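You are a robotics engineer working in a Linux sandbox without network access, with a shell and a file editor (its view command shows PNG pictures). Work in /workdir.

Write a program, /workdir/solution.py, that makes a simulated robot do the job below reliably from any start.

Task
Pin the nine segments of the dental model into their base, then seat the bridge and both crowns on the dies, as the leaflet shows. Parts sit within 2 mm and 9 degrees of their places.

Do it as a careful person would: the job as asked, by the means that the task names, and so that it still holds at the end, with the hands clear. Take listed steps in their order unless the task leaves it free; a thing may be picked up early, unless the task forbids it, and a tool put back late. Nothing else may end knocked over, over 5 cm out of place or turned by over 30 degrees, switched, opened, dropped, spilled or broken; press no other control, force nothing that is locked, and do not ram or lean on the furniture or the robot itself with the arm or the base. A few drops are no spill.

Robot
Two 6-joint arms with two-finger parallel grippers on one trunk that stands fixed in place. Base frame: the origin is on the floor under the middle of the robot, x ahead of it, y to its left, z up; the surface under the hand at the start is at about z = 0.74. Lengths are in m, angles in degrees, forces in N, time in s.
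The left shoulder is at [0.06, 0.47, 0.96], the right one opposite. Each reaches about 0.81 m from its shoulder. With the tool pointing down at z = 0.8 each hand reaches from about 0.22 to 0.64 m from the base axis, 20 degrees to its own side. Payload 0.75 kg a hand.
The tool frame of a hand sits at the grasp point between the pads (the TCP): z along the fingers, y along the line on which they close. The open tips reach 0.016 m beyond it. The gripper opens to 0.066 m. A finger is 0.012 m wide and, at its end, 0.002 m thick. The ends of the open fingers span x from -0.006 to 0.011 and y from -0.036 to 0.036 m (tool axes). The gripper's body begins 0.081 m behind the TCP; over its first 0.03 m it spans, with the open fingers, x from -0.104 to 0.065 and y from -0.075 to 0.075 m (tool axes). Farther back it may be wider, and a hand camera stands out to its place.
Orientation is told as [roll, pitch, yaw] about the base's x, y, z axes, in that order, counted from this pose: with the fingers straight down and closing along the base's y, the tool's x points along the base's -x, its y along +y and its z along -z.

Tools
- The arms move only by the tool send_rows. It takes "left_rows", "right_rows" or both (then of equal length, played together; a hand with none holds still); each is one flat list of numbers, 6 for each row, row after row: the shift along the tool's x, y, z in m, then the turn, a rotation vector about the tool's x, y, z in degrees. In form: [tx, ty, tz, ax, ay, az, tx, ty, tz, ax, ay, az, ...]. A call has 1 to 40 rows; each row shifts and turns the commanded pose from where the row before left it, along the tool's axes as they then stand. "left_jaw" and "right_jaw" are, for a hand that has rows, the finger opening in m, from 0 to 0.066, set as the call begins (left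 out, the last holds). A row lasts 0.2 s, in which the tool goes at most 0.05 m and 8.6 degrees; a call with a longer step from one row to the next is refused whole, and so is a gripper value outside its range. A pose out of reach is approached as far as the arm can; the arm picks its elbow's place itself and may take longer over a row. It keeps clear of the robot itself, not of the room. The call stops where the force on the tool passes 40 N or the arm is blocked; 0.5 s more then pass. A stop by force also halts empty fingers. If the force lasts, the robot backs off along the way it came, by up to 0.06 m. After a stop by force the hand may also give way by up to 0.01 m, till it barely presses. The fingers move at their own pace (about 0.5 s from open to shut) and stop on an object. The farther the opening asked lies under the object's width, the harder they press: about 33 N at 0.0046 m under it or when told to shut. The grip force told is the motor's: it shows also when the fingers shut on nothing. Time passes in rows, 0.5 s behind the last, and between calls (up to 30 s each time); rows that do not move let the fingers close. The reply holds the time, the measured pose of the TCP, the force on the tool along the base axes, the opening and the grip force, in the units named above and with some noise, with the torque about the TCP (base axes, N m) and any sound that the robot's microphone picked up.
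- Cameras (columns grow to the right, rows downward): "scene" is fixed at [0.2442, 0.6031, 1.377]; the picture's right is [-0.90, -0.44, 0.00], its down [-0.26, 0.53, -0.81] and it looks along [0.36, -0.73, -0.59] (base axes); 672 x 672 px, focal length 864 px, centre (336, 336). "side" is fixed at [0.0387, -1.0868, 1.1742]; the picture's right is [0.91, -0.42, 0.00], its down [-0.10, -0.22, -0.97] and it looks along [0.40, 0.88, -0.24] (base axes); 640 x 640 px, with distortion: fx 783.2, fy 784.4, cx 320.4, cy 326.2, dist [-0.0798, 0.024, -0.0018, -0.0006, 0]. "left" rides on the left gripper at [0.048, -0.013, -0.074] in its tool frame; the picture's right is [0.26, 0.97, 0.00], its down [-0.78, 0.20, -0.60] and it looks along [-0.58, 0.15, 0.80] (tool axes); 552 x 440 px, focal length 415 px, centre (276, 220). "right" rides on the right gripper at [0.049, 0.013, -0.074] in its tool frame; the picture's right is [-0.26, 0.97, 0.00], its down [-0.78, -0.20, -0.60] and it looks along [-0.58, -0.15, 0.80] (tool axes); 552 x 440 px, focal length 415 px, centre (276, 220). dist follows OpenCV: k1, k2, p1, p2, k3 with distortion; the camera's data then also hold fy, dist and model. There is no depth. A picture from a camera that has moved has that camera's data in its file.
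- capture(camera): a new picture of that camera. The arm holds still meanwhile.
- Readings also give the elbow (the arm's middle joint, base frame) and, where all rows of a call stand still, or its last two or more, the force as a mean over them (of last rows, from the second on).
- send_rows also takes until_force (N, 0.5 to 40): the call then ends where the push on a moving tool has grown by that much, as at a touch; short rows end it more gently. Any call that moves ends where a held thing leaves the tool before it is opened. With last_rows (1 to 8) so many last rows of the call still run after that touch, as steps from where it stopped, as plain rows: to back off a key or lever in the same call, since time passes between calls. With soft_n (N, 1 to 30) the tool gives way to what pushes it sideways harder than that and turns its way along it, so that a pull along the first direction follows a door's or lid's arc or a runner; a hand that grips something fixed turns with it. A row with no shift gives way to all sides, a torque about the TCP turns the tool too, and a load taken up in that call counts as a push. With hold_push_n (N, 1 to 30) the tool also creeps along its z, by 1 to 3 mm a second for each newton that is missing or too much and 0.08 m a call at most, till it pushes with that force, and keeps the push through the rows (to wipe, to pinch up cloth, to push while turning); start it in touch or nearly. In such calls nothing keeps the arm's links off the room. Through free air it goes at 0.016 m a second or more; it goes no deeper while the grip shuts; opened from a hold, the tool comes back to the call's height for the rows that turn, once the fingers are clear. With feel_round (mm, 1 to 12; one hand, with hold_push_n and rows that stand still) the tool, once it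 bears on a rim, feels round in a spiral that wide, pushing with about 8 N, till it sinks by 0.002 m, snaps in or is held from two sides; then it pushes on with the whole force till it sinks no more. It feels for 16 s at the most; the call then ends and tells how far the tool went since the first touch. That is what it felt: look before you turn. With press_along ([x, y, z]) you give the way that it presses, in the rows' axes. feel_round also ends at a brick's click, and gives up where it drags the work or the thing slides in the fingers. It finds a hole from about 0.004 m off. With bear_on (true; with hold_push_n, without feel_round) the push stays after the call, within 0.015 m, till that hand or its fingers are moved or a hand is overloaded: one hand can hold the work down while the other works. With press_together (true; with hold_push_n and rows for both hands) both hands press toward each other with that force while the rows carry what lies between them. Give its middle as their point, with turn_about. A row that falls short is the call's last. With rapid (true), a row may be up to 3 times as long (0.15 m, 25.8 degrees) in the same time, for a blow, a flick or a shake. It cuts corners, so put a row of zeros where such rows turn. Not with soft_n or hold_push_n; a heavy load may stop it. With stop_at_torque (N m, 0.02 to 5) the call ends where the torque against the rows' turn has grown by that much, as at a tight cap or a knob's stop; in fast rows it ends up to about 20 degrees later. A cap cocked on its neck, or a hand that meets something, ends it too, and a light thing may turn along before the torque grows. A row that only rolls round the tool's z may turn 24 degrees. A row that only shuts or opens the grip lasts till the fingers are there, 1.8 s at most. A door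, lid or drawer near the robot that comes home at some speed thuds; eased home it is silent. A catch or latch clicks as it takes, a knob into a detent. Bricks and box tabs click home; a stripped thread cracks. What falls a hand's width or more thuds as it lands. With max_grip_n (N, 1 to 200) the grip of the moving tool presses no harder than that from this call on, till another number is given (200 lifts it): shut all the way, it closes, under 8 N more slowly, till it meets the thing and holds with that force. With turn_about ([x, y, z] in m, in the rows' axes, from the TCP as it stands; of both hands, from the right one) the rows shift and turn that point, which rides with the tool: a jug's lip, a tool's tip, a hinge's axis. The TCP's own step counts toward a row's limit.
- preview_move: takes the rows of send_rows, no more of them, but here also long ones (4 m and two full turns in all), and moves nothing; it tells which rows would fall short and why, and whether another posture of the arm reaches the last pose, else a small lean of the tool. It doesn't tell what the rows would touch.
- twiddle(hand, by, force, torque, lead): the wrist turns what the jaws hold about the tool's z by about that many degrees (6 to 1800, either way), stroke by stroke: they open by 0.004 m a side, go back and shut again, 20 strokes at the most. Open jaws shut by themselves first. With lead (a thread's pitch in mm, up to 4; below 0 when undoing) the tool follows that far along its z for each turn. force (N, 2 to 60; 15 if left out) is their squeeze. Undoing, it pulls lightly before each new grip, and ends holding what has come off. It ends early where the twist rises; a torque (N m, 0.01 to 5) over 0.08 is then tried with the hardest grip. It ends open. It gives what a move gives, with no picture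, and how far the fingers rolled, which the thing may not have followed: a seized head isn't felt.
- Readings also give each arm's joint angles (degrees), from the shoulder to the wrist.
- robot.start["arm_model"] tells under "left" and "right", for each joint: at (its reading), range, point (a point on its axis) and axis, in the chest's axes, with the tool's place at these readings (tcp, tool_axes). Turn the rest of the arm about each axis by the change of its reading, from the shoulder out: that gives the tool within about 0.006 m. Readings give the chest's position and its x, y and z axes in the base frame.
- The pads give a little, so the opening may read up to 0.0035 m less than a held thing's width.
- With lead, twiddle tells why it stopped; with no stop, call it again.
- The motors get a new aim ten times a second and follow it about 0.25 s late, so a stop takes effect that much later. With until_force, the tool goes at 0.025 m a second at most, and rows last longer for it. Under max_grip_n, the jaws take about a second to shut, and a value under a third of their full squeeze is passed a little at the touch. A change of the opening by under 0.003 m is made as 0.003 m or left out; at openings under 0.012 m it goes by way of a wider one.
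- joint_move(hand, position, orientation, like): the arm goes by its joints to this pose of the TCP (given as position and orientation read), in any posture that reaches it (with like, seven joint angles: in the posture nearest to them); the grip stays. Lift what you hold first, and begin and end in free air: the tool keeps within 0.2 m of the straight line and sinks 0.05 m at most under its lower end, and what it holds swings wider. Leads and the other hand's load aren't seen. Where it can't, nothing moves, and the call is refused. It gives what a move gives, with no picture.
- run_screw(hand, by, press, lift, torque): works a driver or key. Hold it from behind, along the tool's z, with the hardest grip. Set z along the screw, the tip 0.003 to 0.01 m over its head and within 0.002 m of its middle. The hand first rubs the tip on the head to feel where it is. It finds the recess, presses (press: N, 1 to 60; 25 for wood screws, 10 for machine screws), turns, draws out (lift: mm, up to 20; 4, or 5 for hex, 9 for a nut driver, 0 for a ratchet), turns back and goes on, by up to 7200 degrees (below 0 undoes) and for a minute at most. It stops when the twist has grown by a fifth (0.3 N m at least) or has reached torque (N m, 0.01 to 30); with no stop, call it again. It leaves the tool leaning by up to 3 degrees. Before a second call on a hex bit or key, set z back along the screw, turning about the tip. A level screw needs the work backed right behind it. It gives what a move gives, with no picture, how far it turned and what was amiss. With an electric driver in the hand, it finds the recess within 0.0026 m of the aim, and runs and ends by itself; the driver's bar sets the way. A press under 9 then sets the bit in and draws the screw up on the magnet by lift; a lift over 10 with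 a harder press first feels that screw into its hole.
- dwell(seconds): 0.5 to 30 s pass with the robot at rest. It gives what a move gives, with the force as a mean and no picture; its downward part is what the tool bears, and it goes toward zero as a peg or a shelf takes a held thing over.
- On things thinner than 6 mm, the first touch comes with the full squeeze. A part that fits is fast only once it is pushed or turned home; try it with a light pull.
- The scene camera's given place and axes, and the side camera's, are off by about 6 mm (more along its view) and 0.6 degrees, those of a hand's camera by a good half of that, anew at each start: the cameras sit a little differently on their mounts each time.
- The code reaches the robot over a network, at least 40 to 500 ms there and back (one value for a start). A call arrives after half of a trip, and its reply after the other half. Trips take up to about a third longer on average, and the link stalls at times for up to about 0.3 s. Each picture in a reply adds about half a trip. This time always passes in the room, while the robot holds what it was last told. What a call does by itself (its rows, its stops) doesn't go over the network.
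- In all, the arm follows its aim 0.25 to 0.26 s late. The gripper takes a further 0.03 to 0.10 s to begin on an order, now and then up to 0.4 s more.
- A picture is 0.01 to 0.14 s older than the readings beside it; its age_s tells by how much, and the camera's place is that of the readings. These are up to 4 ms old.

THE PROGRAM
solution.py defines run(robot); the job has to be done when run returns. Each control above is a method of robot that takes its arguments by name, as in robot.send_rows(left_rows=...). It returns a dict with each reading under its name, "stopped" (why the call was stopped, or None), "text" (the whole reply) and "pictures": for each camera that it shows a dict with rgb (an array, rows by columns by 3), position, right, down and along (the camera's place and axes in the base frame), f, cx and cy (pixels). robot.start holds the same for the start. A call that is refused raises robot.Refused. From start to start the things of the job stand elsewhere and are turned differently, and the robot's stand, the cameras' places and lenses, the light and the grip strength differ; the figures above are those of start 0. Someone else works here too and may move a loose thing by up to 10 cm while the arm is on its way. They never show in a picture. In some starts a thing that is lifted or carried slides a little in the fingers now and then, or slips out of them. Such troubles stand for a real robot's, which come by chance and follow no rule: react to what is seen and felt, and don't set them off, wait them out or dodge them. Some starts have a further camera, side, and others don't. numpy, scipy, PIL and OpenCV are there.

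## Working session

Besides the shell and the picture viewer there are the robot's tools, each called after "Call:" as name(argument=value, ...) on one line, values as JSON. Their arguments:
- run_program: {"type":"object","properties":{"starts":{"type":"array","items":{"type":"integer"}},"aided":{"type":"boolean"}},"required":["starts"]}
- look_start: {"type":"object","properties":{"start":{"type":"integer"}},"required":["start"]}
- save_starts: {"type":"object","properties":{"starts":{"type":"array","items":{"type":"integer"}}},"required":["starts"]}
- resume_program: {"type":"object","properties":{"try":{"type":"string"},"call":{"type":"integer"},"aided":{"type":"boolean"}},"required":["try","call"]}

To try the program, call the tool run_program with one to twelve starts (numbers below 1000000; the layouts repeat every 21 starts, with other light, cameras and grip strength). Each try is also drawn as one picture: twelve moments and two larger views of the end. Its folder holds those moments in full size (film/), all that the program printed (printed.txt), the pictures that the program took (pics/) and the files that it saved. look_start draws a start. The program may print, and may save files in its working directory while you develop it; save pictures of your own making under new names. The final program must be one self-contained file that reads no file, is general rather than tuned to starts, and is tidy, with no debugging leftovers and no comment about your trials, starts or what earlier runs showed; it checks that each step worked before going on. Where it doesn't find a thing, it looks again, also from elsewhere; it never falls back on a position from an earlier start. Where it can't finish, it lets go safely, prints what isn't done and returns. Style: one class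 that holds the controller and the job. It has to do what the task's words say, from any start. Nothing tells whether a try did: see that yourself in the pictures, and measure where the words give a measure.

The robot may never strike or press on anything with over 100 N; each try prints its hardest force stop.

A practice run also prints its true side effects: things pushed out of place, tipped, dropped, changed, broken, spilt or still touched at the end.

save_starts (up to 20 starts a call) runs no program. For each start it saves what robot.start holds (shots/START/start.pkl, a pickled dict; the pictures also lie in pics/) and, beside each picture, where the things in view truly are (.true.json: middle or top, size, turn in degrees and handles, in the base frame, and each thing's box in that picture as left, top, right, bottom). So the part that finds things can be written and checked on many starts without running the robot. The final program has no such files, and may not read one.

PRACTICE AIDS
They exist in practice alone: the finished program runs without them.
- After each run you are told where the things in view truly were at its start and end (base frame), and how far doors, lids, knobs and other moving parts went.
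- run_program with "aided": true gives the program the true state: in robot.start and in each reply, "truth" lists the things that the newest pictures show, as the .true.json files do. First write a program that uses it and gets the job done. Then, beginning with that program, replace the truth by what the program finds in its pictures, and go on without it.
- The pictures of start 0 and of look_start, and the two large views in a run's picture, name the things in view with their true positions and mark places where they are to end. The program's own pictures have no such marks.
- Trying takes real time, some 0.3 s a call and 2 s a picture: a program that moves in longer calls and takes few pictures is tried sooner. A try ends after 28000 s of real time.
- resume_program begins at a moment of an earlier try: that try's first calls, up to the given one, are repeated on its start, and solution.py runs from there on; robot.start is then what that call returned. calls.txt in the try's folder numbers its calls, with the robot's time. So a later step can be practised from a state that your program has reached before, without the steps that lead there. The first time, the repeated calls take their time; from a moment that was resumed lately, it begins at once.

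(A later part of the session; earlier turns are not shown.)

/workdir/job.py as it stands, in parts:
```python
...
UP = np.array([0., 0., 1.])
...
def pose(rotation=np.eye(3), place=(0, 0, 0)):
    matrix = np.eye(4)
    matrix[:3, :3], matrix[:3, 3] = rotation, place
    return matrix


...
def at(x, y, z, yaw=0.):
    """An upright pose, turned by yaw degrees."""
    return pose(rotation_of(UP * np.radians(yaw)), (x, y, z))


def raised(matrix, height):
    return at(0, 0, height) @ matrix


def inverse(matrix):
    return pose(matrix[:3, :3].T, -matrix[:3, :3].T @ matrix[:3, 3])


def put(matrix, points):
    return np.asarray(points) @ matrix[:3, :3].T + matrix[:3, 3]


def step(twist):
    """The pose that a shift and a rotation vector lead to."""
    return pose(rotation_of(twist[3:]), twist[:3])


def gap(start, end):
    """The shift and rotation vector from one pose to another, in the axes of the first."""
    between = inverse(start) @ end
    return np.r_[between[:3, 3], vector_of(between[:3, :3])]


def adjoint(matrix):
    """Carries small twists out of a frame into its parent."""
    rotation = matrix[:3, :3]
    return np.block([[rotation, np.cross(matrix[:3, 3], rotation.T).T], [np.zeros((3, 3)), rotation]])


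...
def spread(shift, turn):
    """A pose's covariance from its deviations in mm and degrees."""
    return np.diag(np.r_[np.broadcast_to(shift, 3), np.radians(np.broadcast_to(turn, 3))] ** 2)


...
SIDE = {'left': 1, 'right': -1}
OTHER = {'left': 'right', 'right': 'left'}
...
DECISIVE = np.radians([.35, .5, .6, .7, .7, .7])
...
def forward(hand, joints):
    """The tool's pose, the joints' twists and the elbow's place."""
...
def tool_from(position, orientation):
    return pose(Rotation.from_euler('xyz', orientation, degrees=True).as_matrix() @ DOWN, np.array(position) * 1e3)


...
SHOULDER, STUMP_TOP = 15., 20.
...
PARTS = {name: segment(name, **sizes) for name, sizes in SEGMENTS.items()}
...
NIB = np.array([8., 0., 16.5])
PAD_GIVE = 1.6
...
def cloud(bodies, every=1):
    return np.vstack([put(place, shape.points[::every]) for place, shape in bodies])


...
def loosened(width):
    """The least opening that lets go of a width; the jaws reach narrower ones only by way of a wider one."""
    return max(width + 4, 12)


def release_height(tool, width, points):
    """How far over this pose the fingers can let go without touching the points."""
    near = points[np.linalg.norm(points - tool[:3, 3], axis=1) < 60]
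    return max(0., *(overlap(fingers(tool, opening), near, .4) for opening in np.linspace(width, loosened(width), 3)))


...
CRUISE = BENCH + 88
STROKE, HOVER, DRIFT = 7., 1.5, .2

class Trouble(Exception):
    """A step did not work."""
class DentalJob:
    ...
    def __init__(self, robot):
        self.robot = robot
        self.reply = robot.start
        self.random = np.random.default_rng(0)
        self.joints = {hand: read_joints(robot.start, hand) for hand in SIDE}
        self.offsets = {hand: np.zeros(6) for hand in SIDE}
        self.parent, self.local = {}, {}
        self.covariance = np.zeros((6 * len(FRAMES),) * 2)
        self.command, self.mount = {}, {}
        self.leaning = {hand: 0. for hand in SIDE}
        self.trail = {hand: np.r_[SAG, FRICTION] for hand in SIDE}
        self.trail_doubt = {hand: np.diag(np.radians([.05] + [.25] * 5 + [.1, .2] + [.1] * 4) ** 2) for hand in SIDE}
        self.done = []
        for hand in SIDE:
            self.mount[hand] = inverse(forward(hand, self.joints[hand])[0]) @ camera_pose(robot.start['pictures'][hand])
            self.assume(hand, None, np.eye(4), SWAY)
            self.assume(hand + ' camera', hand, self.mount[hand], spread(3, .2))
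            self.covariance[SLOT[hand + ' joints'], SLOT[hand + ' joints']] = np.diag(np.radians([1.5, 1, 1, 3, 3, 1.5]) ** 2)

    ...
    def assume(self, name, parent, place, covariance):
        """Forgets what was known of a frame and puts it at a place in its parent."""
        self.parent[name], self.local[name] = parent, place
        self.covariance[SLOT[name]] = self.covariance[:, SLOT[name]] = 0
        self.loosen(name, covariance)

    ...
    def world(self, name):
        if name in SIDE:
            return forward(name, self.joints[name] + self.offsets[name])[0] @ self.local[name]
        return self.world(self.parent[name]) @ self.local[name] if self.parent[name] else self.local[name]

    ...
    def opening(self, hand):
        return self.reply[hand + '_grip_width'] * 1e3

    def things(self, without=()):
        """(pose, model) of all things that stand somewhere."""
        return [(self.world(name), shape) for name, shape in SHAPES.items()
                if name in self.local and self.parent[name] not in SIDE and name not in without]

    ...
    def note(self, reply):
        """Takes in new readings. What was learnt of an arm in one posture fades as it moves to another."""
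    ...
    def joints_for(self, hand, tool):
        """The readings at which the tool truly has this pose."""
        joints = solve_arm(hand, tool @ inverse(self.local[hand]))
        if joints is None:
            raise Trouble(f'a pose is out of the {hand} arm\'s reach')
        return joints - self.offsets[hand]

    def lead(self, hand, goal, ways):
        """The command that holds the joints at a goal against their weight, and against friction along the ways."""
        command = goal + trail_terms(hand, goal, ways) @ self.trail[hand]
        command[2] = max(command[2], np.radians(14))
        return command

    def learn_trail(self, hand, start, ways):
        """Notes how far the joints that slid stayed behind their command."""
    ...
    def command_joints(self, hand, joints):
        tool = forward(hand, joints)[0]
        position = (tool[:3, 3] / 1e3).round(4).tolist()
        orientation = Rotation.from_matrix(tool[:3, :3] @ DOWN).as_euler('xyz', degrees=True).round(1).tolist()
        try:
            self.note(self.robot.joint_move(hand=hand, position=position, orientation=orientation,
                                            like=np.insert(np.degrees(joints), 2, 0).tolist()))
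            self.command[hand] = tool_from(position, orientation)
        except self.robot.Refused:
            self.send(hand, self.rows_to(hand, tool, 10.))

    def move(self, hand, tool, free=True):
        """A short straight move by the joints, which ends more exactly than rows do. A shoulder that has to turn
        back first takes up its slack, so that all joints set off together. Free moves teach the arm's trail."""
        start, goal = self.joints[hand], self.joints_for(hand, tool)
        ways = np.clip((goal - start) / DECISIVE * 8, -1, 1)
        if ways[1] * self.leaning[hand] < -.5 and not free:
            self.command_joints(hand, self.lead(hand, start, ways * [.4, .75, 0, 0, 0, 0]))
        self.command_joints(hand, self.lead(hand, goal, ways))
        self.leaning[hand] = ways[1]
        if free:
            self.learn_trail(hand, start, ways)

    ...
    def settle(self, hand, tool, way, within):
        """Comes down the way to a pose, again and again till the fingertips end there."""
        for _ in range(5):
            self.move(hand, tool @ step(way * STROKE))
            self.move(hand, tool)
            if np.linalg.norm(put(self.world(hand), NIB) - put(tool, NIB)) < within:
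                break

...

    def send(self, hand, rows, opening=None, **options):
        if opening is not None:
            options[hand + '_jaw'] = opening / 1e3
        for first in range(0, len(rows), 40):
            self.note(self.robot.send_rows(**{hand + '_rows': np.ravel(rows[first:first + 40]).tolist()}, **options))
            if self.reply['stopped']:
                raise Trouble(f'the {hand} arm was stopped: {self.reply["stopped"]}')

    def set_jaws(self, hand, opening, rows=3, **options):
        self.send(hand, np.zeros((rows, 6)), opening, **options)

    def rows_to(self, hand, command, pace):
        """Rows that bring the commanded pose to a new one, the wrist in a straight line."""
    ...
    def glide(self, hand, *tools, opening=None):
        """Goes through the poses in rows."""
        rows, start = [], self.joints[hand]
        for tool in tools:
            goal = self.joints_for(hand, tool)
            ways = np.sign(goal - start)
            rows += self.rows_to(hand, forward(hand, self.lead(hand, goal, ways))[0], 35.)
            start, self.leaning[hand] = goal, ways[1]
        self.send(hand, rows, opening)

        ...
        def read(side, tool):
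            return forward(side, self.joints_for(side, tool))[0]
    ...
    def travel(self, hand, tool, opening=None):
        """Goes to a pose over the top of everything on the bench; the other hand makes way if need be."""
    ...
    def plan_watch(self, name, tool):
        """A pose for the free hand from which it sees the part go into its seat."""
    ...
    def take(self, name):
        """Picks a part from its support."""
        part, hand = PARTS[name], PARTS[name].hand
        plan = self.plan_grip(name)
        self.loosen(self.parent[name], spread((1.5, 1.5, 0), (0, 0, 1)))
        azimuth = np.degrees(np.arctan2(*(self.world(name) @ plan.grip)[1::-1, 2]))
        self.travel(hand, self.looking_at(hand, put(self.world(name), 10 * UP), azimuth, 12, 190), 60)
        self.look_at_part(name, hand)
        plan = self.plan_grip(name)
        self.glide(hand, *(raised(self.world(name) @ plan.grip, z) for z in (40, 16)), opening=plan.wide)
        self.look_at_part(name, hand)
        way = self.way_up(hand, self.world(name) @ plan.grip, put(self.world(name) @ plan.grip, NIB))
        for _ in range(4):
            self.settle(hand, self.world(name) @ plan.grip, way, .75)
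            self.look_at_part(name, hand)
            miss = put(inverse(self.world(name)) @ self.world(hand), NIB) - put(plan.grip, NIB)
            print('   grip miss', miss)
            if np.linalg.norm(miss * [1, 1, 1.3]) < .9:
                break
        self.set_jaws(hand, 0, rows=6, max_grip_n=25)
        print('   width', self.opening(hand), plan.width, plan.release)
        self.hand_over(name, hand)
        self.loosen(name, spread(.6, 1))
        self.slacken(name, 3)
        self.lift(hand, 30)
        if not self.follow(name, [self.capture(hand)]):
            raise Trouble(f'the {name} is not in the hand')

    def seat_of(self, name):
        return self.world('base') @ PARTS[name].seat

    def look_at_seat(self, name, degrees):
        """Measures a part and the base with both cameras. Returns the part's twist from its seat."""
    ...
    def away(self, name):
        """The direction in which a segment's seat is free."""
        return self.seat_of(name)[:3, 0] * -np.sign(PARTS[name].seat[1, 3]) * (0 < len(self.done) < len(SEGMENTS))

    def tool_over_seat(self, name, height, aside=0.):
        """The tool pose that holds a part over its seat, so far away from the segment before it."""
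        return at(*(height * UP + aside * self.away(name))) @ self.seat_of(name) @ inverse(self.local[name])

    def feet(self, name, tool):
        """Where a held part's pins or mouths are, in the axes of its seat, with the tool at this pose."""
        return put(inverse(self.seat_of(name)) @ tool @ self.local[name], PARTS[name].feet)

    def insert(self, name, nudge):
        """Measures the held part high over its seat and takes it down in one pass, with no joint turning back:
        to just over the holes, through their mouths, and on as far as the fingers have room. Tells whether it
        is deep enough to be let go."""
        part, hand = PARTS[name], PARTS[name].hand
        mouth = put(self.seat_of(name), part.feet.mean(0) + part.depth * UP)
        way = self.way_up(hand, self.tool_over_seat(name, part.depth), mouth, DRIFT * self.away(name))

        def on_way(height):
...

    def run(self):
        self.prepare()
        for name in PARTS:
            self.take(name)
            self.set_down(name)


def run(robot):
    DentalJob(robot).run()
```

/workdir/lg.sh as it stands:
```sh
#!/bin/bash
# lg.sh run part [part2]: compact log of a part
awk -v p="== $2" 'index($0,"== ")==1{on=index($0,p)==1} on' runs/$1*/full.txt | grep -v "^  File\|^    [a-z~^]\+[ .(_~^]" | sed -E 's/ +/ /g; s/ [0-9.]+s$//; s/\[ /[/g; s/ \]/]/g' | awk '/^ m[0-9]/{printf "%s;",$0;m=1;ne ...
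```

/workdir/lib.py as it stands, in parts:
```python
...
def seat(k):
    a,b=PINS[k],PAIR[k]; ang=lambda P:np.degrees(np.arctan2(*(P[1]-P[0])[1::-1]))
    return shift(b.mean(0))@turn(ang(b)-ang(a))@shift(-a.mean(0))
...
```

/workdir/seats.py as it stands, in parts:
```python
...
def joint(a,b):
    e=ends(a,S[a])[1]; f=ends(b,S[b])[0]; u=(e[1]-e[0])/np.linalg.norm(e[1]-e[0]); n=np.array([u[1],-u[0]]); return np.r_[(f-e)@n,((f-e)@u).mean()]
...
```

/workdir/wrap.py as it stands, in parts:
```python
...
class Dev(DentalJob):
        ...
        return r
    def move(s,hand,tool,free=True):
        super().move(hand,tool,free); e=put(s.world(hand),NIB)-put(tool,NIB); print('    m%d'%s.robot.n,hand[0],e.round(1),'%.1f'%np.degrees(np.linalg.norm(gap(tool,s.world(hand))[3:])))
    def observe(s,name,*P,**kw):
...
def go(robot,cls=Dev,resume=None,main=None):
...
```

```bash
cd /workdir; ./lg.sh 024_start5 front | grep -v "^ o[0-9]* .* base \|shown" | sed -n '28,46p' | cut -c1-150; python3 an8.py 024_start5 60 102
```

```text
 way 1.26 [-0.2 0.1 -0.2] [-1.26 -1.81 1.64 3.61 -1.29 -3.6]
 m65 l [1.5 0.7 -0.1] 0.4; m66 l [0.2 -0.7 1.1] 0.1; m67 l [-1.2 -1.4 0.8] 0.3; m68 l [0.7 0.8 -0.8] 0.2; m69 l [-0.3 -0.9 -0.6] 0.3; m70 l [0. 0.2 0.
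 o34 c71l+72r front 0.92/292 [-0. -0.1 0.] [-0.1 -0. 0.1]
 at seat [-0.16 0.61 25.36] [-2.22 -2.78 -3.4]
 m73 l [-0.5 -1.1 -0.5] 0.2;
 o37 c74l+75r front 0.90/286 [0.1 0.1 -0.1] [0.2 -0.1 -0.1]
 at seat [0.68 0.44 12.86] [0.11 -0.36 -0.46]
 stray [0.76 0.44 0.77 0.47] 1.8316619071447686 nudge [-0. 0. 0.]
 m76 l [1.6 0.7 2.1] 0.1;
 o40 c77l+78r front 0.88/282 [-0.1 -0. 0.] [0.1 0.3 0.1]
 at seat [-0.19 1.94 10.59] [0.67 0.5 0.42]
 feet [-0.31 1.97 10.74 -0.29 2.14 10.5]
 m80 l [0.4 -0.7 0.7] 0.2;
 o43 c81l+82r front 0.93/287 [0. -0. 0.] [-0.2 -0.1 -0.]
 at seat [1.11 2.99 30.5] [0.64 0.14 0.44]
 way 1.27 [-0.2 0.1 -0.2] [-1.27 -1.79 1.62 3.66 -1.29 -3.65]
 m83 l [1.2 0.7 0.2] 0.3; m84 l [0.3 -0.5 0.8] 0.2; m85 l [-0.8 -0.6 0.1] 0.2; m86 l [0.3 0.4 -0.3] 0.2;
 o46 c87l+88r front 0.91/292 [-0. -0.1 0.] [-0.1 0.1 0.1]
 at seat [-0.91 1.4 24.16] [-2.21 -2.37 -2.87]
61 j l 2.7 c-q0 [ 0.05 -2.06 -0.90 -0.47 -0.15  0.36] c-q [ 0.03 -2.07 -0.85 -0.15 -0.18  0.28] dz 0.3
62 j l 1.0 c-q0 [ 0.05 -3.81 -1.93  0.87  2.06 -0.94] c-q [ 0.00 -2.50 -0.90  0.23 -0.29 -0.24] dz 18.2
65 j l 3.0 c-q0 [-2.80 -5.23  5.40 16.00 -6.56 -16.03] c-q [-0.05 -2.57  0.31  0.13 -0.96 -0.10] dz 2.7
66 j l 1.1 c-q0 [ 1.13  0.12 -1.36 -5.23 -0.69  5.36] c-q [ 0.15 -0.65 -0.97 -0.06 -0.48  0.09] dz -5.4
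67 j l 1.1 c-q0 [-1.05 -3.46  0.95  6.19 -0.93 -6.25] c-q [-0.31 -2.31 -0.18  0.71 -0.34 -0.49] dz 6.3
68 j l 1.1 c-q0 [ 0.87  0.52 -1.95 -5.56  0.33  5.94] c-q [ 0.33 -0.70 -0.92 -0.63 -0.35  0.75] dz -8.2
69 j l 1.1 c-q0 [-0.92 -3.55  0.97  5.65 -1.12 -5.59] c-q [-0.32 -2.50  0.03  0.86 -0.41 -0.89] dz 6.9
70 j l 1.1 c-q0 [ 0.94  0.21 -1.63 -5.15  0.05  5.14] c-q [ 0.35 -0.60 -1.13 -0.94 -0.14  1.03] dz -6.1
73 j l 2.7 c-q0 [ 1.91  1.66 -3.32 -10.95  1.66 11.09] c-q [ 0.15 -0.83 -0.73 -0.43 -0.48  0.46] dz -12.7
76 j l 2.7 c-q0 [ 0.52 -0.18 -1.35 -2.61  0.23  2.69] c-q [ 0.40 -0.58 -0.86 -0.69 -0.38  0.87] dz -1.7
79 j l 2.5 c-q0 [ 0.10 -2.06 -0.82 -0.70 -0.16  0.55] c-q [ 0.08 -2.11 -0.75 -0.32  0.05  0.26] dz 0.5
80 j l 1.0 c-q0 [ 0.08 -3.97 -1.58  0.87  2.03 -1.09] c-q [ 0.05 -2.53 -0.79  0.01 -0.21 -0.07] dz 18.1
83 j l 2.9 c-q0 [-2.82 -4.86  4.60 16.63 -5.52 -16.50] c-q [-0.10 -2.53  0.27  0.44 -0.81 -0.30] dz 2.4
84 j l 1.1 c-q0 [ 1.15  0.19 -1.34 -5.55 -0.60  5.86] c-q [ 0.18 -0.67 -0.93 -0.17 -0.36  0.22] dz -6.0
85 j l 1.1 c-q0 [-1.07 -3.47  0.92  6.52 -0.75 -6.58] c-q [-0.19 -2.43  0.05  0.31 -0.56 -0.09] dz 5.8
86 j l 1.1 c-q0 [ 1.03  0.36 -1.67 -6.25  0.00  6.57] c-q [ 0.32 -0.70 -0.85 -0.88 -0.35  0.87] dz -7.0
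89 j l 2.9 c-q0 [ 1.84  1.42 -2.83 -10.30  1.17 10.27] c-q [ 0.21 -0.48 -1.47 -0.39  0.34  0.36] dz -12.0
92 j l 2.6 c-q0 [ 0.55  0.24 -2.13 -2.76  0.92  2.69] c-q [ 0.36 -0.53 -0.81 -0.76 -0.40  0.94] dz -1.7
95 j l 2.8 c-q0 [ 0.09 -2.14 -0.52 -0.70 -0.42  0.68] c-q [ 0.07 -2.15 -0.49 -0.35 -0.55  0.20] dz 0.0
96 j l 1.0 c-q0 [ 0.06 -3.97 -1.47  1.06  1.62 -1.30] c-q [ 0.07 -2.48 -0.90 -0.07 -0.20 -0.04] dz 17.7
99 j l 3.0 c-q0 [-2.78 -4.73  4.32 16.69 -5.43 -16.75] c-q [ 0.05 -2.43 -0.05 -0.21 -0.47  0.17] dz 2.8
100 j l 1.1 c-q0 [ 1.23  0.30 -1.72 -6.31  0.06  6.18] c-q [ 0.13 -0.57 -1.08  0.01 -0.30  0.12] dz -5.8
```

```bash
cd /workdir; ./lg.sh 024_start5 purple | grep -v "^ o[0-9]* .* base \|shown" | sed -n '4,70p' | cut -c1-130 | sed -E 's/ nudge.*//'
```

```text
 way 1.32 [0.3 0.2 0.15] [-1.45 -2.54 1.41 1.32 -1.64 -2.01]
 m232 r [0.3 1.8 -0.6] 0.4; m233 r [-0.9 -1. 0.] 0.3; m234 r [0.4 -0.1 -0.3] 0.2; m235 r [-0.3 -0.2 -0.1] 0.2;
 o146 c236r right 0.90/332 [-0.4 -0.1 -0.1] [-0. 0. 0.1]
 grip miss [0.44 -0.67 0.23]
 width 2.2 3.7295539840962153 4.142963824332252
 m239 r [-0.1 0.4 0.1] 0.3; m240 r [-0.6 0.5 0.1] 0.3;
 o147 c241r purple 0.82/107 [-1.1 0.4 0.5] [1.7 2.4 -0.2]
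 o150 c244r+245l purple 0.88/203 [-0.3 -0.1 0.] [-0.3 1.2 -1.2]
 at seat [-0.71 -2.77 35.55] [-0.14 1.34 -0.62]
 way 1.31 [0.25 0.15 0.1] [-1.32 -2.01 1.48 1.9 -1.31 -1.4]
 m246 r [1.2 -2.5 1.3] 0.5; m247 r [-2. -0.4 -4.3] 0.8; m248 r [-1.6 1.9 0.2] 0.3; m249 r [0.3 -0.7 0.2] 0.3;
 o153 c250r+251l purple 0.88/201 [0.3 0. -0.1] [0. -0.6 -0.1]
 at seat [4.1 -0.96 26.18] [2.6 3.28 1.63]
 m252 r [-0.4 0.8 -0.] 0.4;
 o156 c253r+254l purple 0.87/118 [0.3 -0.1 -0.1] [-0.5 -0.7 -0.]
 at seat [0.54 0.4 12.95] [-0.17 -0.13 0.32]
 stray [0.32 0.36 0.28 0.39] 1.9736201044551098
 m255 r [1.9 -0.2 0.9] 0.5;
 o159 c256r+257l purple 0.94/108 [-0.1 -0.3 -0.] [-1.1 0.4 -0.2]
 at seat [1.5 0.63 10.33] [-1.05 -0.35 -0.07]
 feet [1.56 0.43 10.4 1.55 0.47 10.27]
 m259 r [-1. 1.6 0.] 0.1;
 o162 c260r+261l purple 0.94/198 [0.2 -0. 0.] [-0.1 -0.5 -0.9]
 at seat [2.73 1.49 28.78] [-1.16 -0.63 -0.89]
 way 1.36 [0.2 0.15 0.2] [-1.37 -1.94 1.38 2.12 -1.36 -2.27]
 m262 r [1.2 -0.7 -0.4] 0.7; m263 r [0.3 -0.4 -0.1] 0.2;
 o165 c264r+265l purple 0.91/199 [0. 0. -0.] [0.1 -0. -0.]
 at seat [3.17 -0.22 25.78] [1.94 3.59 3.22]
 m266 r [-0.7 0.2 -0.3] 0.2;
 o168 c267r+268l purple 0.89/117 [0.2 0. -0.1] [-0.1 -0.5 -0.1]
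 at seat [-0.01 0.48 13.29] [0.34 0.02 0.59]
 stray [-0.28 0.52 -0.3 0.52] 2.2796977234344453
 m269 r [0.4 -0. -0.2] 0.3;
 o171 c270r+271l purple 0.89/100 [-0.1 -0. -0.] [-0.1 0.3 0.1]
 at seat [0.13 0.01 9.11] [-0.16 0.26 -0.35]
 feet [0.05 -0.03 9.13 0.11 -0.02 9.1]
 room 4.111042040578794
 m272 r [1.5 -0. 2.2] 0.5;
 o174 c273r+274l purple 0.92/90 [-0.7 -0.7 0.] [-2.3 2.5 0.3]
 at seat [0.46 0.54 7.28] [-2.53 1.02 -1.3]
 m276 r [-0.7 0.8 0.7] 0.3; m277 r [-1.9 2.2 0.9] 0.3;
 o177 c278r+279l purple 0.93/202 [0.5 -0. 0.1] [-0.2 -1.6 -2.6]
 at seat [0.79 1.91 33.76] [-2.8 -0.16 -3.57]
 way 1.32 [0.25 0.1 0.15] [-1.32 -2.05 1.73 1.81 -1.74 -1.62]
 m280 r [0. 0.5 0.2] 0.3; m281 r [0.2 -0.5 -0.1] 0.2;
 o180 c282r+283l purple 0.92/199 [-0. 0. -0.] [0. 0. -0.1]
 at seat [3.27 -0.5 25.62] [2.82 3.27 2.13]
 m284 r [0.1 0.6 0.3] 0.3;
 o183 c285r+286l purple 0.88/118 [0.1 0. -0.1] [-0.1 -0.4 0.1]
 at seat [0.44 0.13 13.44] [0.31 0.3 0.31]
 stray [0.09 0.17 0.09 0.18] 2.433884238993251
 m287 r [0.8 0.1 0.6] 0.3;
 o186 c288r+289l purple 0.94/100 [-0. 0. -0.] [0.1 0.2 0.1]
 at seat [0.25 0.56 9.38] [0.06 -0.1 -0.21]
 feet [0.25 0.57 9.38 0.28 0.57 9.38]
 room 4.327393120893278
 m290 r [0.8 -0.2 0.1] 0.2;
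 o189 c291r+292l purple 0.89/73 [-0.6 -0.2 0.] [-0.5 1.8 -0.5]
 at seat [0.08 0.24 5.38] [-1.41 0.61 -1.29]
 m295 r [-0.6 0.3 0.2] 0.3; m296 r [-0.3 1.5 0.9] 0.5;
 o192 c298r+299l purple 0.92/54 [0.1 0. -0.] [0.1 -0.2 0.3]
 at seat [0.58 0.05 -0.51] [-0.09 -1.16 1.72]
 SEATED purple die [0.58 0.05 -0.51] [-0.09 -1.16 1.72]
```

```bash
cd /workdir; ls runs | tail -12; ls runs/023*/ | head -20; cat runs/023*/solution.py 2>/dev/null | head -60; cat an10.py an11.py
```

```text
019_start0
020_start5
021_start5
022_start2
022_start5
022_start7
023_start2
023_start5
023_start7
024_start2
024_start5
024_start7
runs/023_start2/:
calls.pkl
calls.txt
ck_canine.pkl
ck_end.pkl
ck_front.pkl
film
film.png
full.txt
job_used.py
obs
pics
printed.txt
solution.py

runs/023_start5/:
calls.pkl
calls.txt
ck_end.pkl
ck_front.pkl
import sys; sys.path.insert(0,'/workdir')
from wrap import *
def run(robot): go(robot)
import sys; sys.path.insert(0,'/workdir')
from wrap import *
def run(robot): go(robot)
import sys; sys.path.insert(0,'/workdir')
from wrap import *
def run(robot): go(robot)
from an8 import *
np.set_printoptions(formatter={'float':'{:5.2f}'.format})
D=np.degrees; allr=[]
for run in sys.argv[1:]:
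    M=[m for m in moves(run) if m.k=='j']; G=[]
    for m in M:
        w=np.sign(m.q-m.q0); dec=(abs(m.q-m.q0)>np.radians(.12)).all()
        if not dec: continue
        for g in G:
            if g[0].h==m.h and (np.sign(g[0].q-g[0].q0)==w).all() and abs(g[0].q-m.q).max()<.03 and m.n-g[-1].n<14: g.append(m); break
        else: G.append([m])
    for g in G:
        if len(g)<5: continue
        E=np.array([m.c-m.q for m in g]); R=E-np.median(E,0); T,J,_=forward(g[0].h,g[0].q); C=R@(adjoint(at(*-T[:3,3]))@J).T*[1,1,1,57,57,57]
        print(run,g[0].h[0],g[0].n,len(g),'step',D(g[-1].q-g[-1].q0),'sd',D(R.std(0)),'cart',C.std(0)); allr+=list(C)
        if len(g)>20 and not 'done' in dir():
            done=1
            for m,r,c in zip(g,R,C): print('   ',m.n,'%.1f'%m.dt,D(r),c)
print(np.std(allr,0),np.median(np.abs(allr),0)*1.48)
from an8 import *
np.set_printoptions(formatter={'float':'{:5.2f}'.format})
for run in sys.argv[1:]:
    d=glob.glob(f'runs/{run}*')[0]; L=pickle.load(open(d+'/calls.pkl','rb')); F=sorted(glob.glob(d+'/pics/*.json'),key=lambda f:int(os.path.basename(f).split('_')[0])); F=[f for f in F if '/000_' not in f]
    caps=[]; last=None; lk=None
    for n,k,kw,r in L:
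        if k=='capture': caps.append((n,kw['camera'],last,lk))
        elif 'left_position' in r: last=r; lk=(n,k,kw.get('hand') or ('left' if 'left_rows' in kw else 'right'))
    print(len(caps),len(F)); R={h:[] for h in SIDE}
    for (n,h,r,lk),f in zip(caps,F):
        c=json.load(open(f)); C=pose(np.array([c['right'],c['down'],c['along']]).T,np.array(c['position'])*1e3); u,_,v=np.linalg.svd(C[:3,:3]); C[:3,:3]=u@v
        T=forward(h,read_joints(r,h))[0]; R[h].append((n,lk,T,C))
    for h in SIDE:
        still=[inverse(T)@C for n,lk,T,C in R[h] if lk[2]!=h] or [inverse(T)@C for n,lk,T,C in R[h]]; M=still[0]@step(np.mean([gap(still[0],s) for s in still],0))
        for kind in ('joint_move','send_rows','other'):
            E=np.array([np.r_[(C@inverse(M))[:3,3]-T[:3,3],np.degrees(gap(T@M,C)[3:])] for n,lk,T,C in R[h] if (lk[2]==h and lk[1]==kind) or (kind=='other' and lk[2]!=h)])
            if len(E): print(run,h,kind,len(E),'mean',E.mean(0),'sd',E.std(0))
```

```bash
cd /workdir; python3 an10.py 021 022_start2 022_start5 022_start7 023_start2 023_start5 023_start7 2>&1 | cut -c1-170 | head -70
```

```text
022_start2 l 47 5 step [ 0.41 -2.00  2.00 -1.88 -1.27  1.27] sd [ 0.04  0.06  0.14  0.19  0.11  0.26] cart [ 0.26  0.40  0.63  0.07  0.13  0.13]
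022_start2 l 48 5 step [-0.50  1.63 -1.05  2.49  0.33 -1.70] sd [ 0.04  0.15  0.35  0.26  0.32  0.23] cart [ 0.32  0.37  0.22  0.13  0.10  0.09]
022_start2 r 162 6 step [ 0.19  0.23  0.45 -1.34 -0.79  1.51] sd [ 0.07  0.14  0.33  0.27  0.30  0.20] cart [ 0.43  0.21  0.85  0.13  0.17  0.14]
022_start5 l 45 6 step [-0.41 -1.67  0.50  2.34 -0.15 -2.31] sd [ 0.05  0.08  0.11  0.25  0.18  0.26] cart [ 0.40  0.98  1.53  0.19  0.21  0.18]
022_start5 l 54 13 step [ 0.58  1.65 -0.50 -3.12  0.55  3.46] sd [ 0.06  0.08  0.11  0.31  0.12  0.30] cart [ 0.42  0.59  0.78  0.13  0.16  0.11]
022_start7 l 45 7 step [-0.19 -1.87  1.70  1.69 -0.77 -0.72] sd [ 0.10  0.10  0.22  0.34  0.23  0.35] cart [ 0.38  0.54  0.27  0.11  0.10  0.10]
022_start7 l 46 7 step [ 0.12  1.91 -1.77 -1.38  0.90  0.47] sd [ 0.06  0.10  0.23  0.27  0.22  0.31] cart [ 0.42  0.42  0.25  0.12  0.10  0.10]
[ 0.42  0.60  0.85  0.15  0.15  0.12] [ 0.47  0.54  0.78  0.18  0.18  0.11]
```

```bash
cd /workdir; cp job.py tmp/job_024.py
python3 - <<'E'
s=open('job.py').read()
a=s.index("    def move(self, hand, tool, free=True):"); b=s.index("    def send(self, hand, rows")
s=s[:a]+'''    def move(self, hand, tool, learn=False):
        """A short straight move by the joints, which ends more exactly than rows do. Where the shoulder has to turn
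        back, the joints first take up their slack, so that all set off together."""
        start, goal = self.joints[hand], self.joints_for(hand, tool)
        ways = np.clip((goal - start) / DECISIVE * 8, -1, 1)
        if ways[1] * self.leaning[hand][1] < -.5:
            self.command_joints(hand, self.lead(hand, start, ways * [.5, .75, .2, 0, 0, 0]))
        self.command_joints(hand, self.lead(hand, goal, ways))
        self.leaning[hand] = ways
        if learn:
            self.learn_trail(hand, start, ways)

    def turn_joints(self, hand, turns):
        """Turns some joints a little. The others get a command amid their friction, where its scatter is not felt."""
        self.leaning[hand] = np.where(turns, np.sign(turns), -.2 * self.leaning[hand])
        self.command_joints(hand, self.lead(hand, self.joints[hand] + turns, self.leaning[hand]))

    def rates(self, hand, point):
        """How a point of the hand moves and turns with each joint."""
        return adjoint(at(*-point)) @ forward(hand, self.joints[hand] + self.offsets[hand])[1]

    def way_up(self, hand, tool, pivot, rise):
        """The tool's twist for a rise of the pivot, with just so much of a turn about it that no joint rests on
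        the way: a resting joint sticks, and would keep its error."""
        turns = np.radians(.4) * np.array(list(product(range(-6, 7), repeat=3)))
        ways = np.c_[np.tile(rise, (len(turns), 1)), turns] @ adjoint(at(*pivot)).T
        least = np.abs(ways @ np.linalg.inv(forward(hand, self.joints_for(hand, tool))[1]).T / DECISIVE).min(1)
        best = np.argmax(least.clip(max=1.3) - 10 * np.linalg.norm(turns, axis=1))
        print('   way', least[best].round(2), np.degrees(turns[best]))
        return adjoint(inverse(tool)) @ ways[best]

    def stroke(self, hand, tool, way):
        """Goes up the way and down it to a pose. Like strokes trail alike, so each teaches the next."""
        self.move(hand, tool @ step(way), learn=np.linalg.norm(gap(self.world(hand), tool)[:3]) < 5)
        self.move(hand, tool, learn=True)
        return np.linalg.norm(put(self.world(hand), NIB) - put(tool, NIB))

    def lift(self, hand, height):
        start = self.world(hand)
        self.move(hand, raised(start, 12))
        self.move(hand, raised(start, height))

'''+s[b:]
s=s.replace("self.leaning = {hand: 0. for hand in SIDE}","self.leaning = {hand: np.zeros(6) for hand in SIDE}")
s=s.replace("start, self.leaning[hand] = goal, ways[1]","start, self.leaning[hand] = goal, ways")
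s=s.replace('''put(self.world(name) @ plan.grip, NIB))
        for _ in range(4):
            self.settle(hand, self.world(name) @ plan.grip, way, .75)
''','''put(self.world(name) @ plan.grip, NIB), 7 * UP)
        self.stroke(hand, raised(self.world(name) @ plan.grip, 4), way)
        for _ in range(4):
            for _ in range(5):
                if self.stroke(hand, self.world(name) @ plan.grip, way) < .75:
                    break
''')
a=s.index("    def insert(self, name, nudge):"); b=s.index("    def run(self):")
s=s[:a]+'''    def feet_errors(self, name):
        """How far a held part's pins or mouths are from the middles of what takes them."""
        return put(self.world(name), PARTS[name].feet) - put(raised(self.seat_of(name), PARTS[name].depth), PARTS[name].feet)

    def slant(self, name):
        """Where a held part goes for each mm that it sinks by the shoulder alone, and that joint's turn for it."""
        rate = self.rates(PARTS[name].hand, put(self.world(name), PARTS[name].feet[0]))[:3, 1]
        return rate / -rate[2], -1 / rate[2]

    def aim(self, name, nudge):
        """Strokes down to just over the seat till the part would go in by the shoulder alone; tells whether it would."""
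        part, hand = PARTS[name], PARTS[name].hand
        mouth = put(self.seat_of(name), part.feet.mean(0) + part.depth * UP)
        way = self.way_up(hand, self.tool_over_seat(name, part.depth), mouth, STROKE * (UP + DRIFT * self.away(name)))
        margin, looked = 4., False
        for count in range(24):
            slant = self.slant(name)[0]
            tool = at(*(nudge - slant * (HOVER + .5))) @ self.tool_over_seat(name, part.depth - .5 + margin, .15 + .6 * margin)
            error = self.stroke(hand, tool, way)
            if not margin and (not looked or error > 2):
                self.look_at_seat(name, 2)
                self.note(self.robot.dwell(seconds=.5))
                looked = True
            errors = self.feet_errors(name)
            height = errors[0, 2]
            misses = np.linalg.norm((errors + slant * (height + .5) - nudge - .15 * self.away(name))[:, :2], axis=1)
            print('   aim', margin, (errors + slant * (height + .5) - nudge).ravel()[:2], misses, 'height %.1f' % height)
            if not margin and height < 3 and misses[0] < .4 + .01 * count and misses.max() < .6 + .01 * count:
                return True
            margin = min(error, 4) * (error > 1.5)
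        return False

    def enter(self, name):
        """Lowers an aimed part by the shoulder alone, a path that is known exactly; tells whether it went in."""
        for _ in range(3):
            height = self.feet_errors(name)[0, 2]
            self.turn_joints(PARTS[name].hand, np.eye(6)[1] * self.slant(name)[1] * (height + 2.5))
            now = self.feet_errors(name)[0, 2]
            print('   enter', self.feet_errors(name).ravel())
            if now < -1.3 or height - now < .3 and now < .2:
                break
        self.look_at_seat(name, 2)
        return self.feet_errors(name)[0, 2] < -1

    def sink(self, name):
        """Lowers an entered part as far as the fingers have room; tells whether it is deep enough to be let go."""
        part, hand = PARTS[name], PARTS[name].hand
        room = release_height(self.tool_over_seat(name, 0), self.opening(hand) + PAD_GIVE, cloud(self.things(), 2))
        lowest = np.clip(room, .3 * part.depth, .5 * part.depth)
        print('   room', room)
        for _ in range(3):
            twist = gap(self.seat_of(name), self.world(name))
            if twist[2] < lowest + 1:
                break
            held = put(self.world(hand), NIB)
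            shift = put(self.tool_over_seat(name, lowest), NIB) - held
            rates = self.rates(hand, held)[:3, 1:3]
            self.turn_joints(hand, np.r_[0, np.linalg.lstsq(rates, shift, rcond=None)[0], 0, 0, 0])
            if twist[2] - self.look_at_seat(name, 2)[2] < .4:
                break
        twist = gap(self.seat_of(name), self.world(name))
        return twist[2] < .68 * part.depth and np.degrees(np.linalg.norm(twist[3:])) < 10

    def set_down(self, name):
        part, hand = PARTS[name], PARTS[name].hand
        self.travel(OTHER[hand], self.plan_watch(name, self.tool_over_seat(name, 0)), 66)
        self.travel(hand, self.tool_over_seat(name, part.depth + 22, 5))
        for attempt in range(8):
            self.look_at_seat(name, 3)
            nudge = .4 * (attempt > 1) * np.array([np.cos(2.4 * attempt), np.sin(2.4 * attempt), 0])
            if self.aim(name, nudge) and self.enter(name) and self.sink(name):
                break
            height = gap(self.seat_of(name), self.world(name))[2]
            if height < part.depth - 2:
                self.move(hand, raised(self.world(hand), part.depth + 2 - height))
            self.move(hand, at(*(18 * UP + 4 * self.away(name))) @ self.world(hand))
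        else:
            raise Trouble(f'the {name} does not go in')
        self.set_jaws(hand, loosened(self.opening(hand) + PAD_GIVE))
        self.assume(name, 'base', part.seat, spread((.5, .5, 2), 2))
        self.lift(hand, 30)
        self.set_jaws(hand, 40)
        twist = self.look_at_seat(name, 1)
        print('   SEATED', name, twist[:3], np.degrees(twist[3:]))
        self.assume(name, 'base', part.seat, spread(.2, .7))
        self.done.append(name)

'''+s[b:]
a=s.index("    def feet(self, name, tool):"); b=s.index("    def feet_errors")
s=s[:a]+s[b:]
s=s.replace("STROKE, HOVER, DRIFT = 7., 1.5, .2","STROKE, HOVER, DRIFT = 11., 1.4, .27")
s=s.replace('''            self.command[hand] = tool_from(position, orientation)
        except self.robot.Refused:
            self.send(hand, self.rows_to(hand, tool, 10.))
''','''            self.command[hand] = tool_from(position, orientation)
        except self.robot.Refused:
            self.send(hand, self.rows_to(hand, tool, 10.))
        if self.reply['stopped']:
            raise Trouble(f'the {hand} arm was stopped: {self.reply["stopped"]}')
''')
open('job.py','w').write(s)
s=open('wrap.py').read()
s=s.replace("def move(s,hand,tool,free=True):\n        super().move(hand,tool,free);","def move(s,hand,tool,learn=False):\n        super().move(hand,tool,learn);")
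open('wrap.py','w').write(s)
E
grep -n "tool = at(\*(nudge" job.py; python3 -c "import job"
```

```text
1078:            tool = at(*(nudge - slant * (HOVER + .5))) @ self.tool_over_seat(name, part.depth - .5 + margin, .15 + .6 * margin)
```

Call:
run_program(starts=[5,2,7], aided=true)

```text
start 5: the program ran to its end; ended at 768 s after 659 calls; force stops 0; side effects: none; picture: runs/025_start5/film.png
truly, at the start (base frame, m): front teeth segment middle [0.399, 0.18, 0.768], turned -53.0 degrees; canine segment middle [0.425, 0.142, 0.768], turned -53.0 degrees; premolar segment middle [0.378, -0.136, 0.768], turned -81.0 degrees; blue die middle [0.396, -0.244, 0.767], turned -81.0 degrees; green die middle [0.445, 0.114, 0.767], turned -53.0 degrees; purple die middle [0.384, -0.171, 0.767], turned -81.0 degrees; bare ridge segment middle [0.401, -0.277, 0.763], turned -81.0 degrees; red die middle [0.367, 0.217, 0.767], turned -53.0 degrees; back molar segment middle [0.39, -0.207, 0.767], turned -81.0 degrees; gold crown middle [0.533, -0.115, 0.75], turned -124.0 degrees; white crown middle [0.483, -0.19, 0.75], turned -124.0 degrees; silver bridge middle [0.508, -0.153, 0.75], turned -34.0 degrees; die stand middle [0.406, 0.166, 0.751], turned -53.0 degrees; die stand middle [0.39, -0.207, 0.751], turned -81.0 degrees; mixing tile middle [0.508, -0.153, 0.743], turned -124.0 degrees
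truly, at the end (base frame, m): front teeth segment middle [0.517, -0.034, 0.79], turned -75.0 degrees; canine segment middle [0.523, -0.015, 0.79], turned -144.0 degrees; premolar segment middle [0.533, -0.009, 0.79], turned -157.0 degrees; blue die middle [0.546, -0.004, 0.789], turned -168.0 degrees; green die middle [0.558, -0.003, 0.789], turned -178.0 degrees; purple die middle [0.53, -0.05, 0.789], turned -27.0 degrees; bare ridge segment middle [0.537, -0.053, 0.785], turned -19.0 degrees; red die middle [0.546, -0.056, 0.789], turned -12.0 degrees; back molar segment middle [0.56, -0.057, 0.789], turned -5.0 degrees; gold crown middle [0.533, -0.115, 0.75], turned -124.0 degrees; white crown middle [0.483, -0.19, 0.75], turned -124.0 degrees; silver bridge middle [0.508, -0.153, 0.75], turned -34.0 degrees; mixing tile middle [0.508, -0.153, 0.743], turned -124.0 degrees; die stand middle [0.387, -0.208, 0.751], turned -81.0 degrees; die stand middle [0.406, 0.166, 0.751], turned -53.0 degrees; leaflet middle [0.774, -0.03, 0.873], turned -82.0 degrees
  File "/workdir/job.py", line 1005, in look_at_part
    raise Trouble(f'the {name} is not where it was')
job.Trouble: the silver bridge is not where it was

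start 2: the program ran to its end; ended at 394 s after 436 calls; force stops 0; side effects: dm ridge is still touched; dm ridge does not stay where it was left; picture: runs/025_start2/film.png
truly, at the start (base frame, m): front teeth segment middle [0.546, 0.183, 0.768], turned -96.0 degrees; canine segment middle [0.538, 0.137, 0.768], turned -96.0 degrees; premolar segment middle [0.444, -0.173, 0.768], turned -86.0 degrees; blue die middle [0.452, -0.282, 0.767], turned -86.0 degrees; green die middle [0.534, 0.103, 0.767], turned -96.0 degrees; purple die middle [0.446, -0.209, 0.767], turned -86.0 degrees; bare ridge segment middle [0.454, -0.316, 0.763], turned -86.0 degrees; red die middle [0.548, 0.232, 0.767], turned -96.0 degrees; back molar segment middle [0.449, -0.245, 0.767], turned -86.0 degrees; gold crown middle [0.544, -0.187, 0.75], turned -98.0 degrees; white crown middle [0.533, -0.276, 0.75], turned -98.0 degrees; silver bridge middle [0.539, -0.232, 0.75], turned -8.0 degrees; die stand middle [0.541, 0.167, 0.751], turned -96.0 degrees; die stand middle [0.449, -0.244, 0.751], turned -86.0 degrees; mixing tile middle [0.539, -0.232, 0.743], turned -98.0 degrees; leaflet middle [0.71, 0.125, 0.873], turned -91.0 degrees
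truly, at the end (base frame, m): front teeth segment middle [0.517, -0.033, 0.79], turned -75.0 degrees; canine segment middle [0.523, -0.014, 0.79], turned -143.0 degrees; premolar segment middle [0.533, -0.008, 0.79], turned -157.0 degrees; blue die middle [0.446, -0.285, 0.767], turned 129.0 degrees; green die middle [0.534, 0.103, 0.767], turned -96.0 degrees; purple die middle [0.53, -0.05, 0.789], turned -29.0 degrees; bare ridge segment middle [0.539, -0.057, 0.818], turned -10.0 degrees; red die middle [0.548, 0.232, 0.767], turned -96.0 degrees; back molar segment middle [0.44, -0.267, 0.767], turned -74.0 degrees; gold crown middle [0.544, -0.187, 0.75], turned -98.0 degrees; white crown middle [0.533, -0.276, 0.75], turned -98.0 degrees; silver bridge middle [0.539, -0.232, 0.75], turned -8.0 degrees; die stand middle [0.541, 0.168, 0.751], turned -96.0 degrees; mixing tile middle [0.539, -0.232, 0.743], turned -98.0 degrees; leaflet middle [0.71, 0.125, 0.873], turned -91.0 degrees; die stand middle [0.44, -0.267, 0.751], turned -74.0 degrees
  File "/workdir/job.py", line 756, in joints_for
    raise Trouble(f'a pose is out of the {hand} arm\'s reach')
job.Trouble: a pose is out of the right arm's reach

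start 7: the program ran to its end; ended at 389 s after 343 calls; force stops 0; side effects: dm ridge is still touched; picture: runs/025_start7/film.png
truly, at the start (base frame, m): front teeth segment middle [0.42, 0.182, 0.768], turned -96.0 degrees; canine segment middle [0.412, 0.136, 0.768], turned -96.0 degrees; premolar segment middle [0.5, -0.164, 0.768], turned -110.0 degrees; blue die middle [0.462, -0.267, 0.767], turned -110.0 degrees; green die middle [0.409, 0.102, 0.767], turned -96.0 degrees; purple die middle [0.487, -0.198, 0.767], turned -110.0 degrees; bare ridge segment middle [0.45, -0.298, 0.763], turned -110.0 degrees; red die middle [0.422, 0.231, 0.767], turned -96.0 degrees; back molar segment middle [0.475, -0.231, 0.767], turned -110.0 degrees; gold crown middle [0.584, -0.209, 0.75], turned -85.0 degrees; white crown middle [0.592, -0.299, 0.75], turned -85.0 degrees; silver bridge middle [0.589, -0.254, 0.75], turned 5.0 degrees; die stand middle [0.416, 0.166, 0.751], turned -96.0 degrees; die stand middle [0.475, -0.231, 0.751], turned -110.0 degrees; mixing tile middle [0.588, -0.254, 0.743], turned -85.0 degrees; leaflet middle [0.747, 0.112, 0.873], turned -108.0 degrees
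truly, at the end (base frame, m): front teeth segment middle [0.517, -0.033, 0.79], turned -75.0 degrees; canine segment middle [0.523, -0.014, 0.79], turned -142.0 degrees; premolar segment middle [0.533, -0.009, 0.79], turned -158.0 degrees; blue die middle [0.462, -0.267, 0.767], turned -110.0 degrees; green die middle [0.41, 0.101, 0.767], turned -96.0 degrees; purple die middle [0.53, -0.05, 0.789], turned -26.0 degrees; bare ridge segment middle [0.45, -0.3, 0.792], turned -110.0 degrees; red die middle [0.424, 0.23, 0.767], turned -96.0 degrees; back molar segment middle [0.475, -0.232, 0.767], turned -110.0 degrees; gold crown middle [0.584, -0.209, 0.75], turned -85.0 degrees; white crown middle [0.592, -0.299, 0.75], turned -85.0 degrees; silver bridge middle [0.589, -0.254, 0.75], turned 5.0 degrees; die stand middle [0.476, -0.232, 0.751], turned -110.0 degrees; mixing tile middle [0.588, -0.254, 0.743], turned -85.0 degrees; die stand middle [0.417, 0.166, 0.751], turned -96.0 degrees; leaflet middle [0.747, 0.112, 0.873], turned -108.0 degrees
  File "/workdir/job.py", line 966, in plan_watch
    raise Trouble(f'there is no place from which to watch the {name}')
job.Trouble: there is no place from which to watch the bare ridge segment
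```

```bash
cd /workdir; cat > sm.py <<'E'
"""sm.py runs: one line per part"""
import sys,glob,re
for run in sys.argv[1:]:
  for d in sorted(glob.glob(f'runs/{run}*')):
    print(d[5:]); T=open(d+'/full.txt').read()
    for blk in T.split('== ')[1:]:
        L=blk.split('\n'); out=L[0].split()[0]+'@'+L[0].split()[2]; n=0
        for l in L[1:]:
            s=l.split()
            if not s: continue
            f=[float(x) for x in re.findall(r'-?\d+\.\d*(?:e-?\d+)?',l)]
            if s[0]=='width': out+=' w%.1f/%.1f'%tuple(f[:2])
            elif s[0]=='grip': out+=' g'
            elif s[0]=='aim': n+=1; last=f
            elif s[0]=='enter':
                if n: out+=' | a%d(%.1f,%.1f)'%(n,last[1],last[2]); n=0
                out+=' e%.1f'%f[2]
            elif s[0]=='at': seat=f
            elif s[0]=='room': out+=' IN(%.1f,%.1f) r%.1f'%(seat[0],seat[1],f[0])
            elif s[0]=='free': out+=' rel%.1f'%f[0]
            elif s[0]=='SEATED': out+=' S[%.1f %.1f %.1f|%.0f %.0f %.0f]'%tuple(f[:6])
            elif s[0]=='!!' or s[0]=='##' or 'Trouble:' in l or 'Error' in l: out+=' <'+l.strip()[:110]+'>'
        print('  ',out+(' a%d..'%n if n else ''))
E
python3 sm.py 025
```

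```text
025_start2
   front@26 g g g g w5.0/6.5 | a5(-0.1,-0.4) e-3.0 IN(0.3,-0.2) r0.0 S[0.0 -0.0 -0.2|0 0 -0]
   canine@103 g g w4.6/7.4 | a6(-0.0,0.2) e-2.5 IN(-0.3,-0.3) r7.7 S[0.2 0.1 -0.1|-0 -0 -0]
   purple@168 g g w2.0/3.7 | a4(-0.2,-0.1) e-0.7 e-0.7 | a3(0.5,0.1) e-0.5 e-0.6 | a5(-0.1,-0.2) e-1.8 IN(0.4,-0.9) r5.2 S[0.3 0.3 -0.4|1 -0 -1]
   premolar@279 g g g g w7.3/8.9 | a5(0.4,0.3) e-0.4 e-0.4 | a7(0.3,-0.0) e0.5 e0.5 e0.5 | a3(0.5,0.1) e-2.2 IN(-0.0,0.3) r0.2 S[-0.2 -0.0 0.0|1 -0 -0]
   bare@411 g g w13.2/15.0 <job.Trouble: a pose is out of the right arm's reach>
025_start5
   front@26 g g g w5.3/6.6 | a4(0.3,0.1) e-1.9 IN(-0.2,0.6) r0.0 S[0.2 -0.0 -0.1|-0 0 0]
   canine@86 g w4.9/7.4 | a4(-0.1,0.1) e-2.1 IN(0.2,-0.6) r7.7 S[0.2 -0.0 -0.2|-1 1 -2]
   purple@138 g w2.3/3.7 | a4(-0.1,-0.2) e-0.7 e-2.5 IN(-0.4,-0.4) r4.6 S[-0.0 -0.2 -0.6|-0 -0 0]
   premolar@197 g g g g w7.3/8.9 | a6(0.2,0.3) e-1.9 IN(0.5,-1.0) r0.0 S[0.3 -0.1 0.0|0 -1 -1]
   bare@281 g g g w13.4/14.8 | a5(0.2,-0.1) e-2.0 IN(-0.3,-0.6) r1.1 S[0.1 0.1 -0.3|1 1 -1]
   blue@352 g g g g w5.3/6.5 | a6(0.6,0.0) e-1.8 IN(0.4,-0.7) r0.0 S[-0.1 -0.3 -0.4|1 1 1]
   red@429 g w5.0/6.5 | a4(0.1,-0.4) e-3.0 IN(-0.2,0.2) r0.0 S[0.3 -0.1 -0.6|1 -0 -0]
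   green@481 g w5.2/6.5 | a3(-0.1,0.1) e-0.4 e0.0 | a2(0.5,0.1) e-0.5 e-0.5 | a3(0.0,0.1) e-0.3 e-0.4 | a5(0.5,0.1) e-3.2 IN(0.3,-0.1) r2.1 S[-0.2 -0.4 -0.2|-0 1 -3]
   back@604 g w8.2/10.7 | a4(-0.1,-0.1) e-2.6 IN(-0.4,-0.1) r0.9 S[0.6 -0.1 -0.2|0 -0 -0]
   silver@657 <job.Trouble: the silver bridge is not where it was>
025_start7
   front@26 g g g w5.0/6.5 | a5(0.2,-0.1) e-2.4 IN(-0.0,-0.6) r0.0 S[-0.2 -0.1 -0.1|-1 -0 -0]
   canine@94 g g w4.5/7.4 | a6(0.1,-0.2) e-2.6 IN(0.0,-0.8) r7.8 S[0.1 -0.2 -0.3|-0 -0 -0]
   purple@155 g g g g w2.1/3.7 | a5(0.0,0.3) e-3.0 IN(-0.3,-0.9) r3.9 S[0.5 0.2 -0.3|0 -2 1]
   premolar@231 g g g g w7.1/8.9 | a5(0.5,0.0) e-3.1 IN(0.5,0.3) r0.0 S[-0.3 0.1 -0.1|0 -0 -1]
   bare@304 g g g g w12.5/13.5 <job.Trouble: there is no place from which to watch the bare ridge segment>
```

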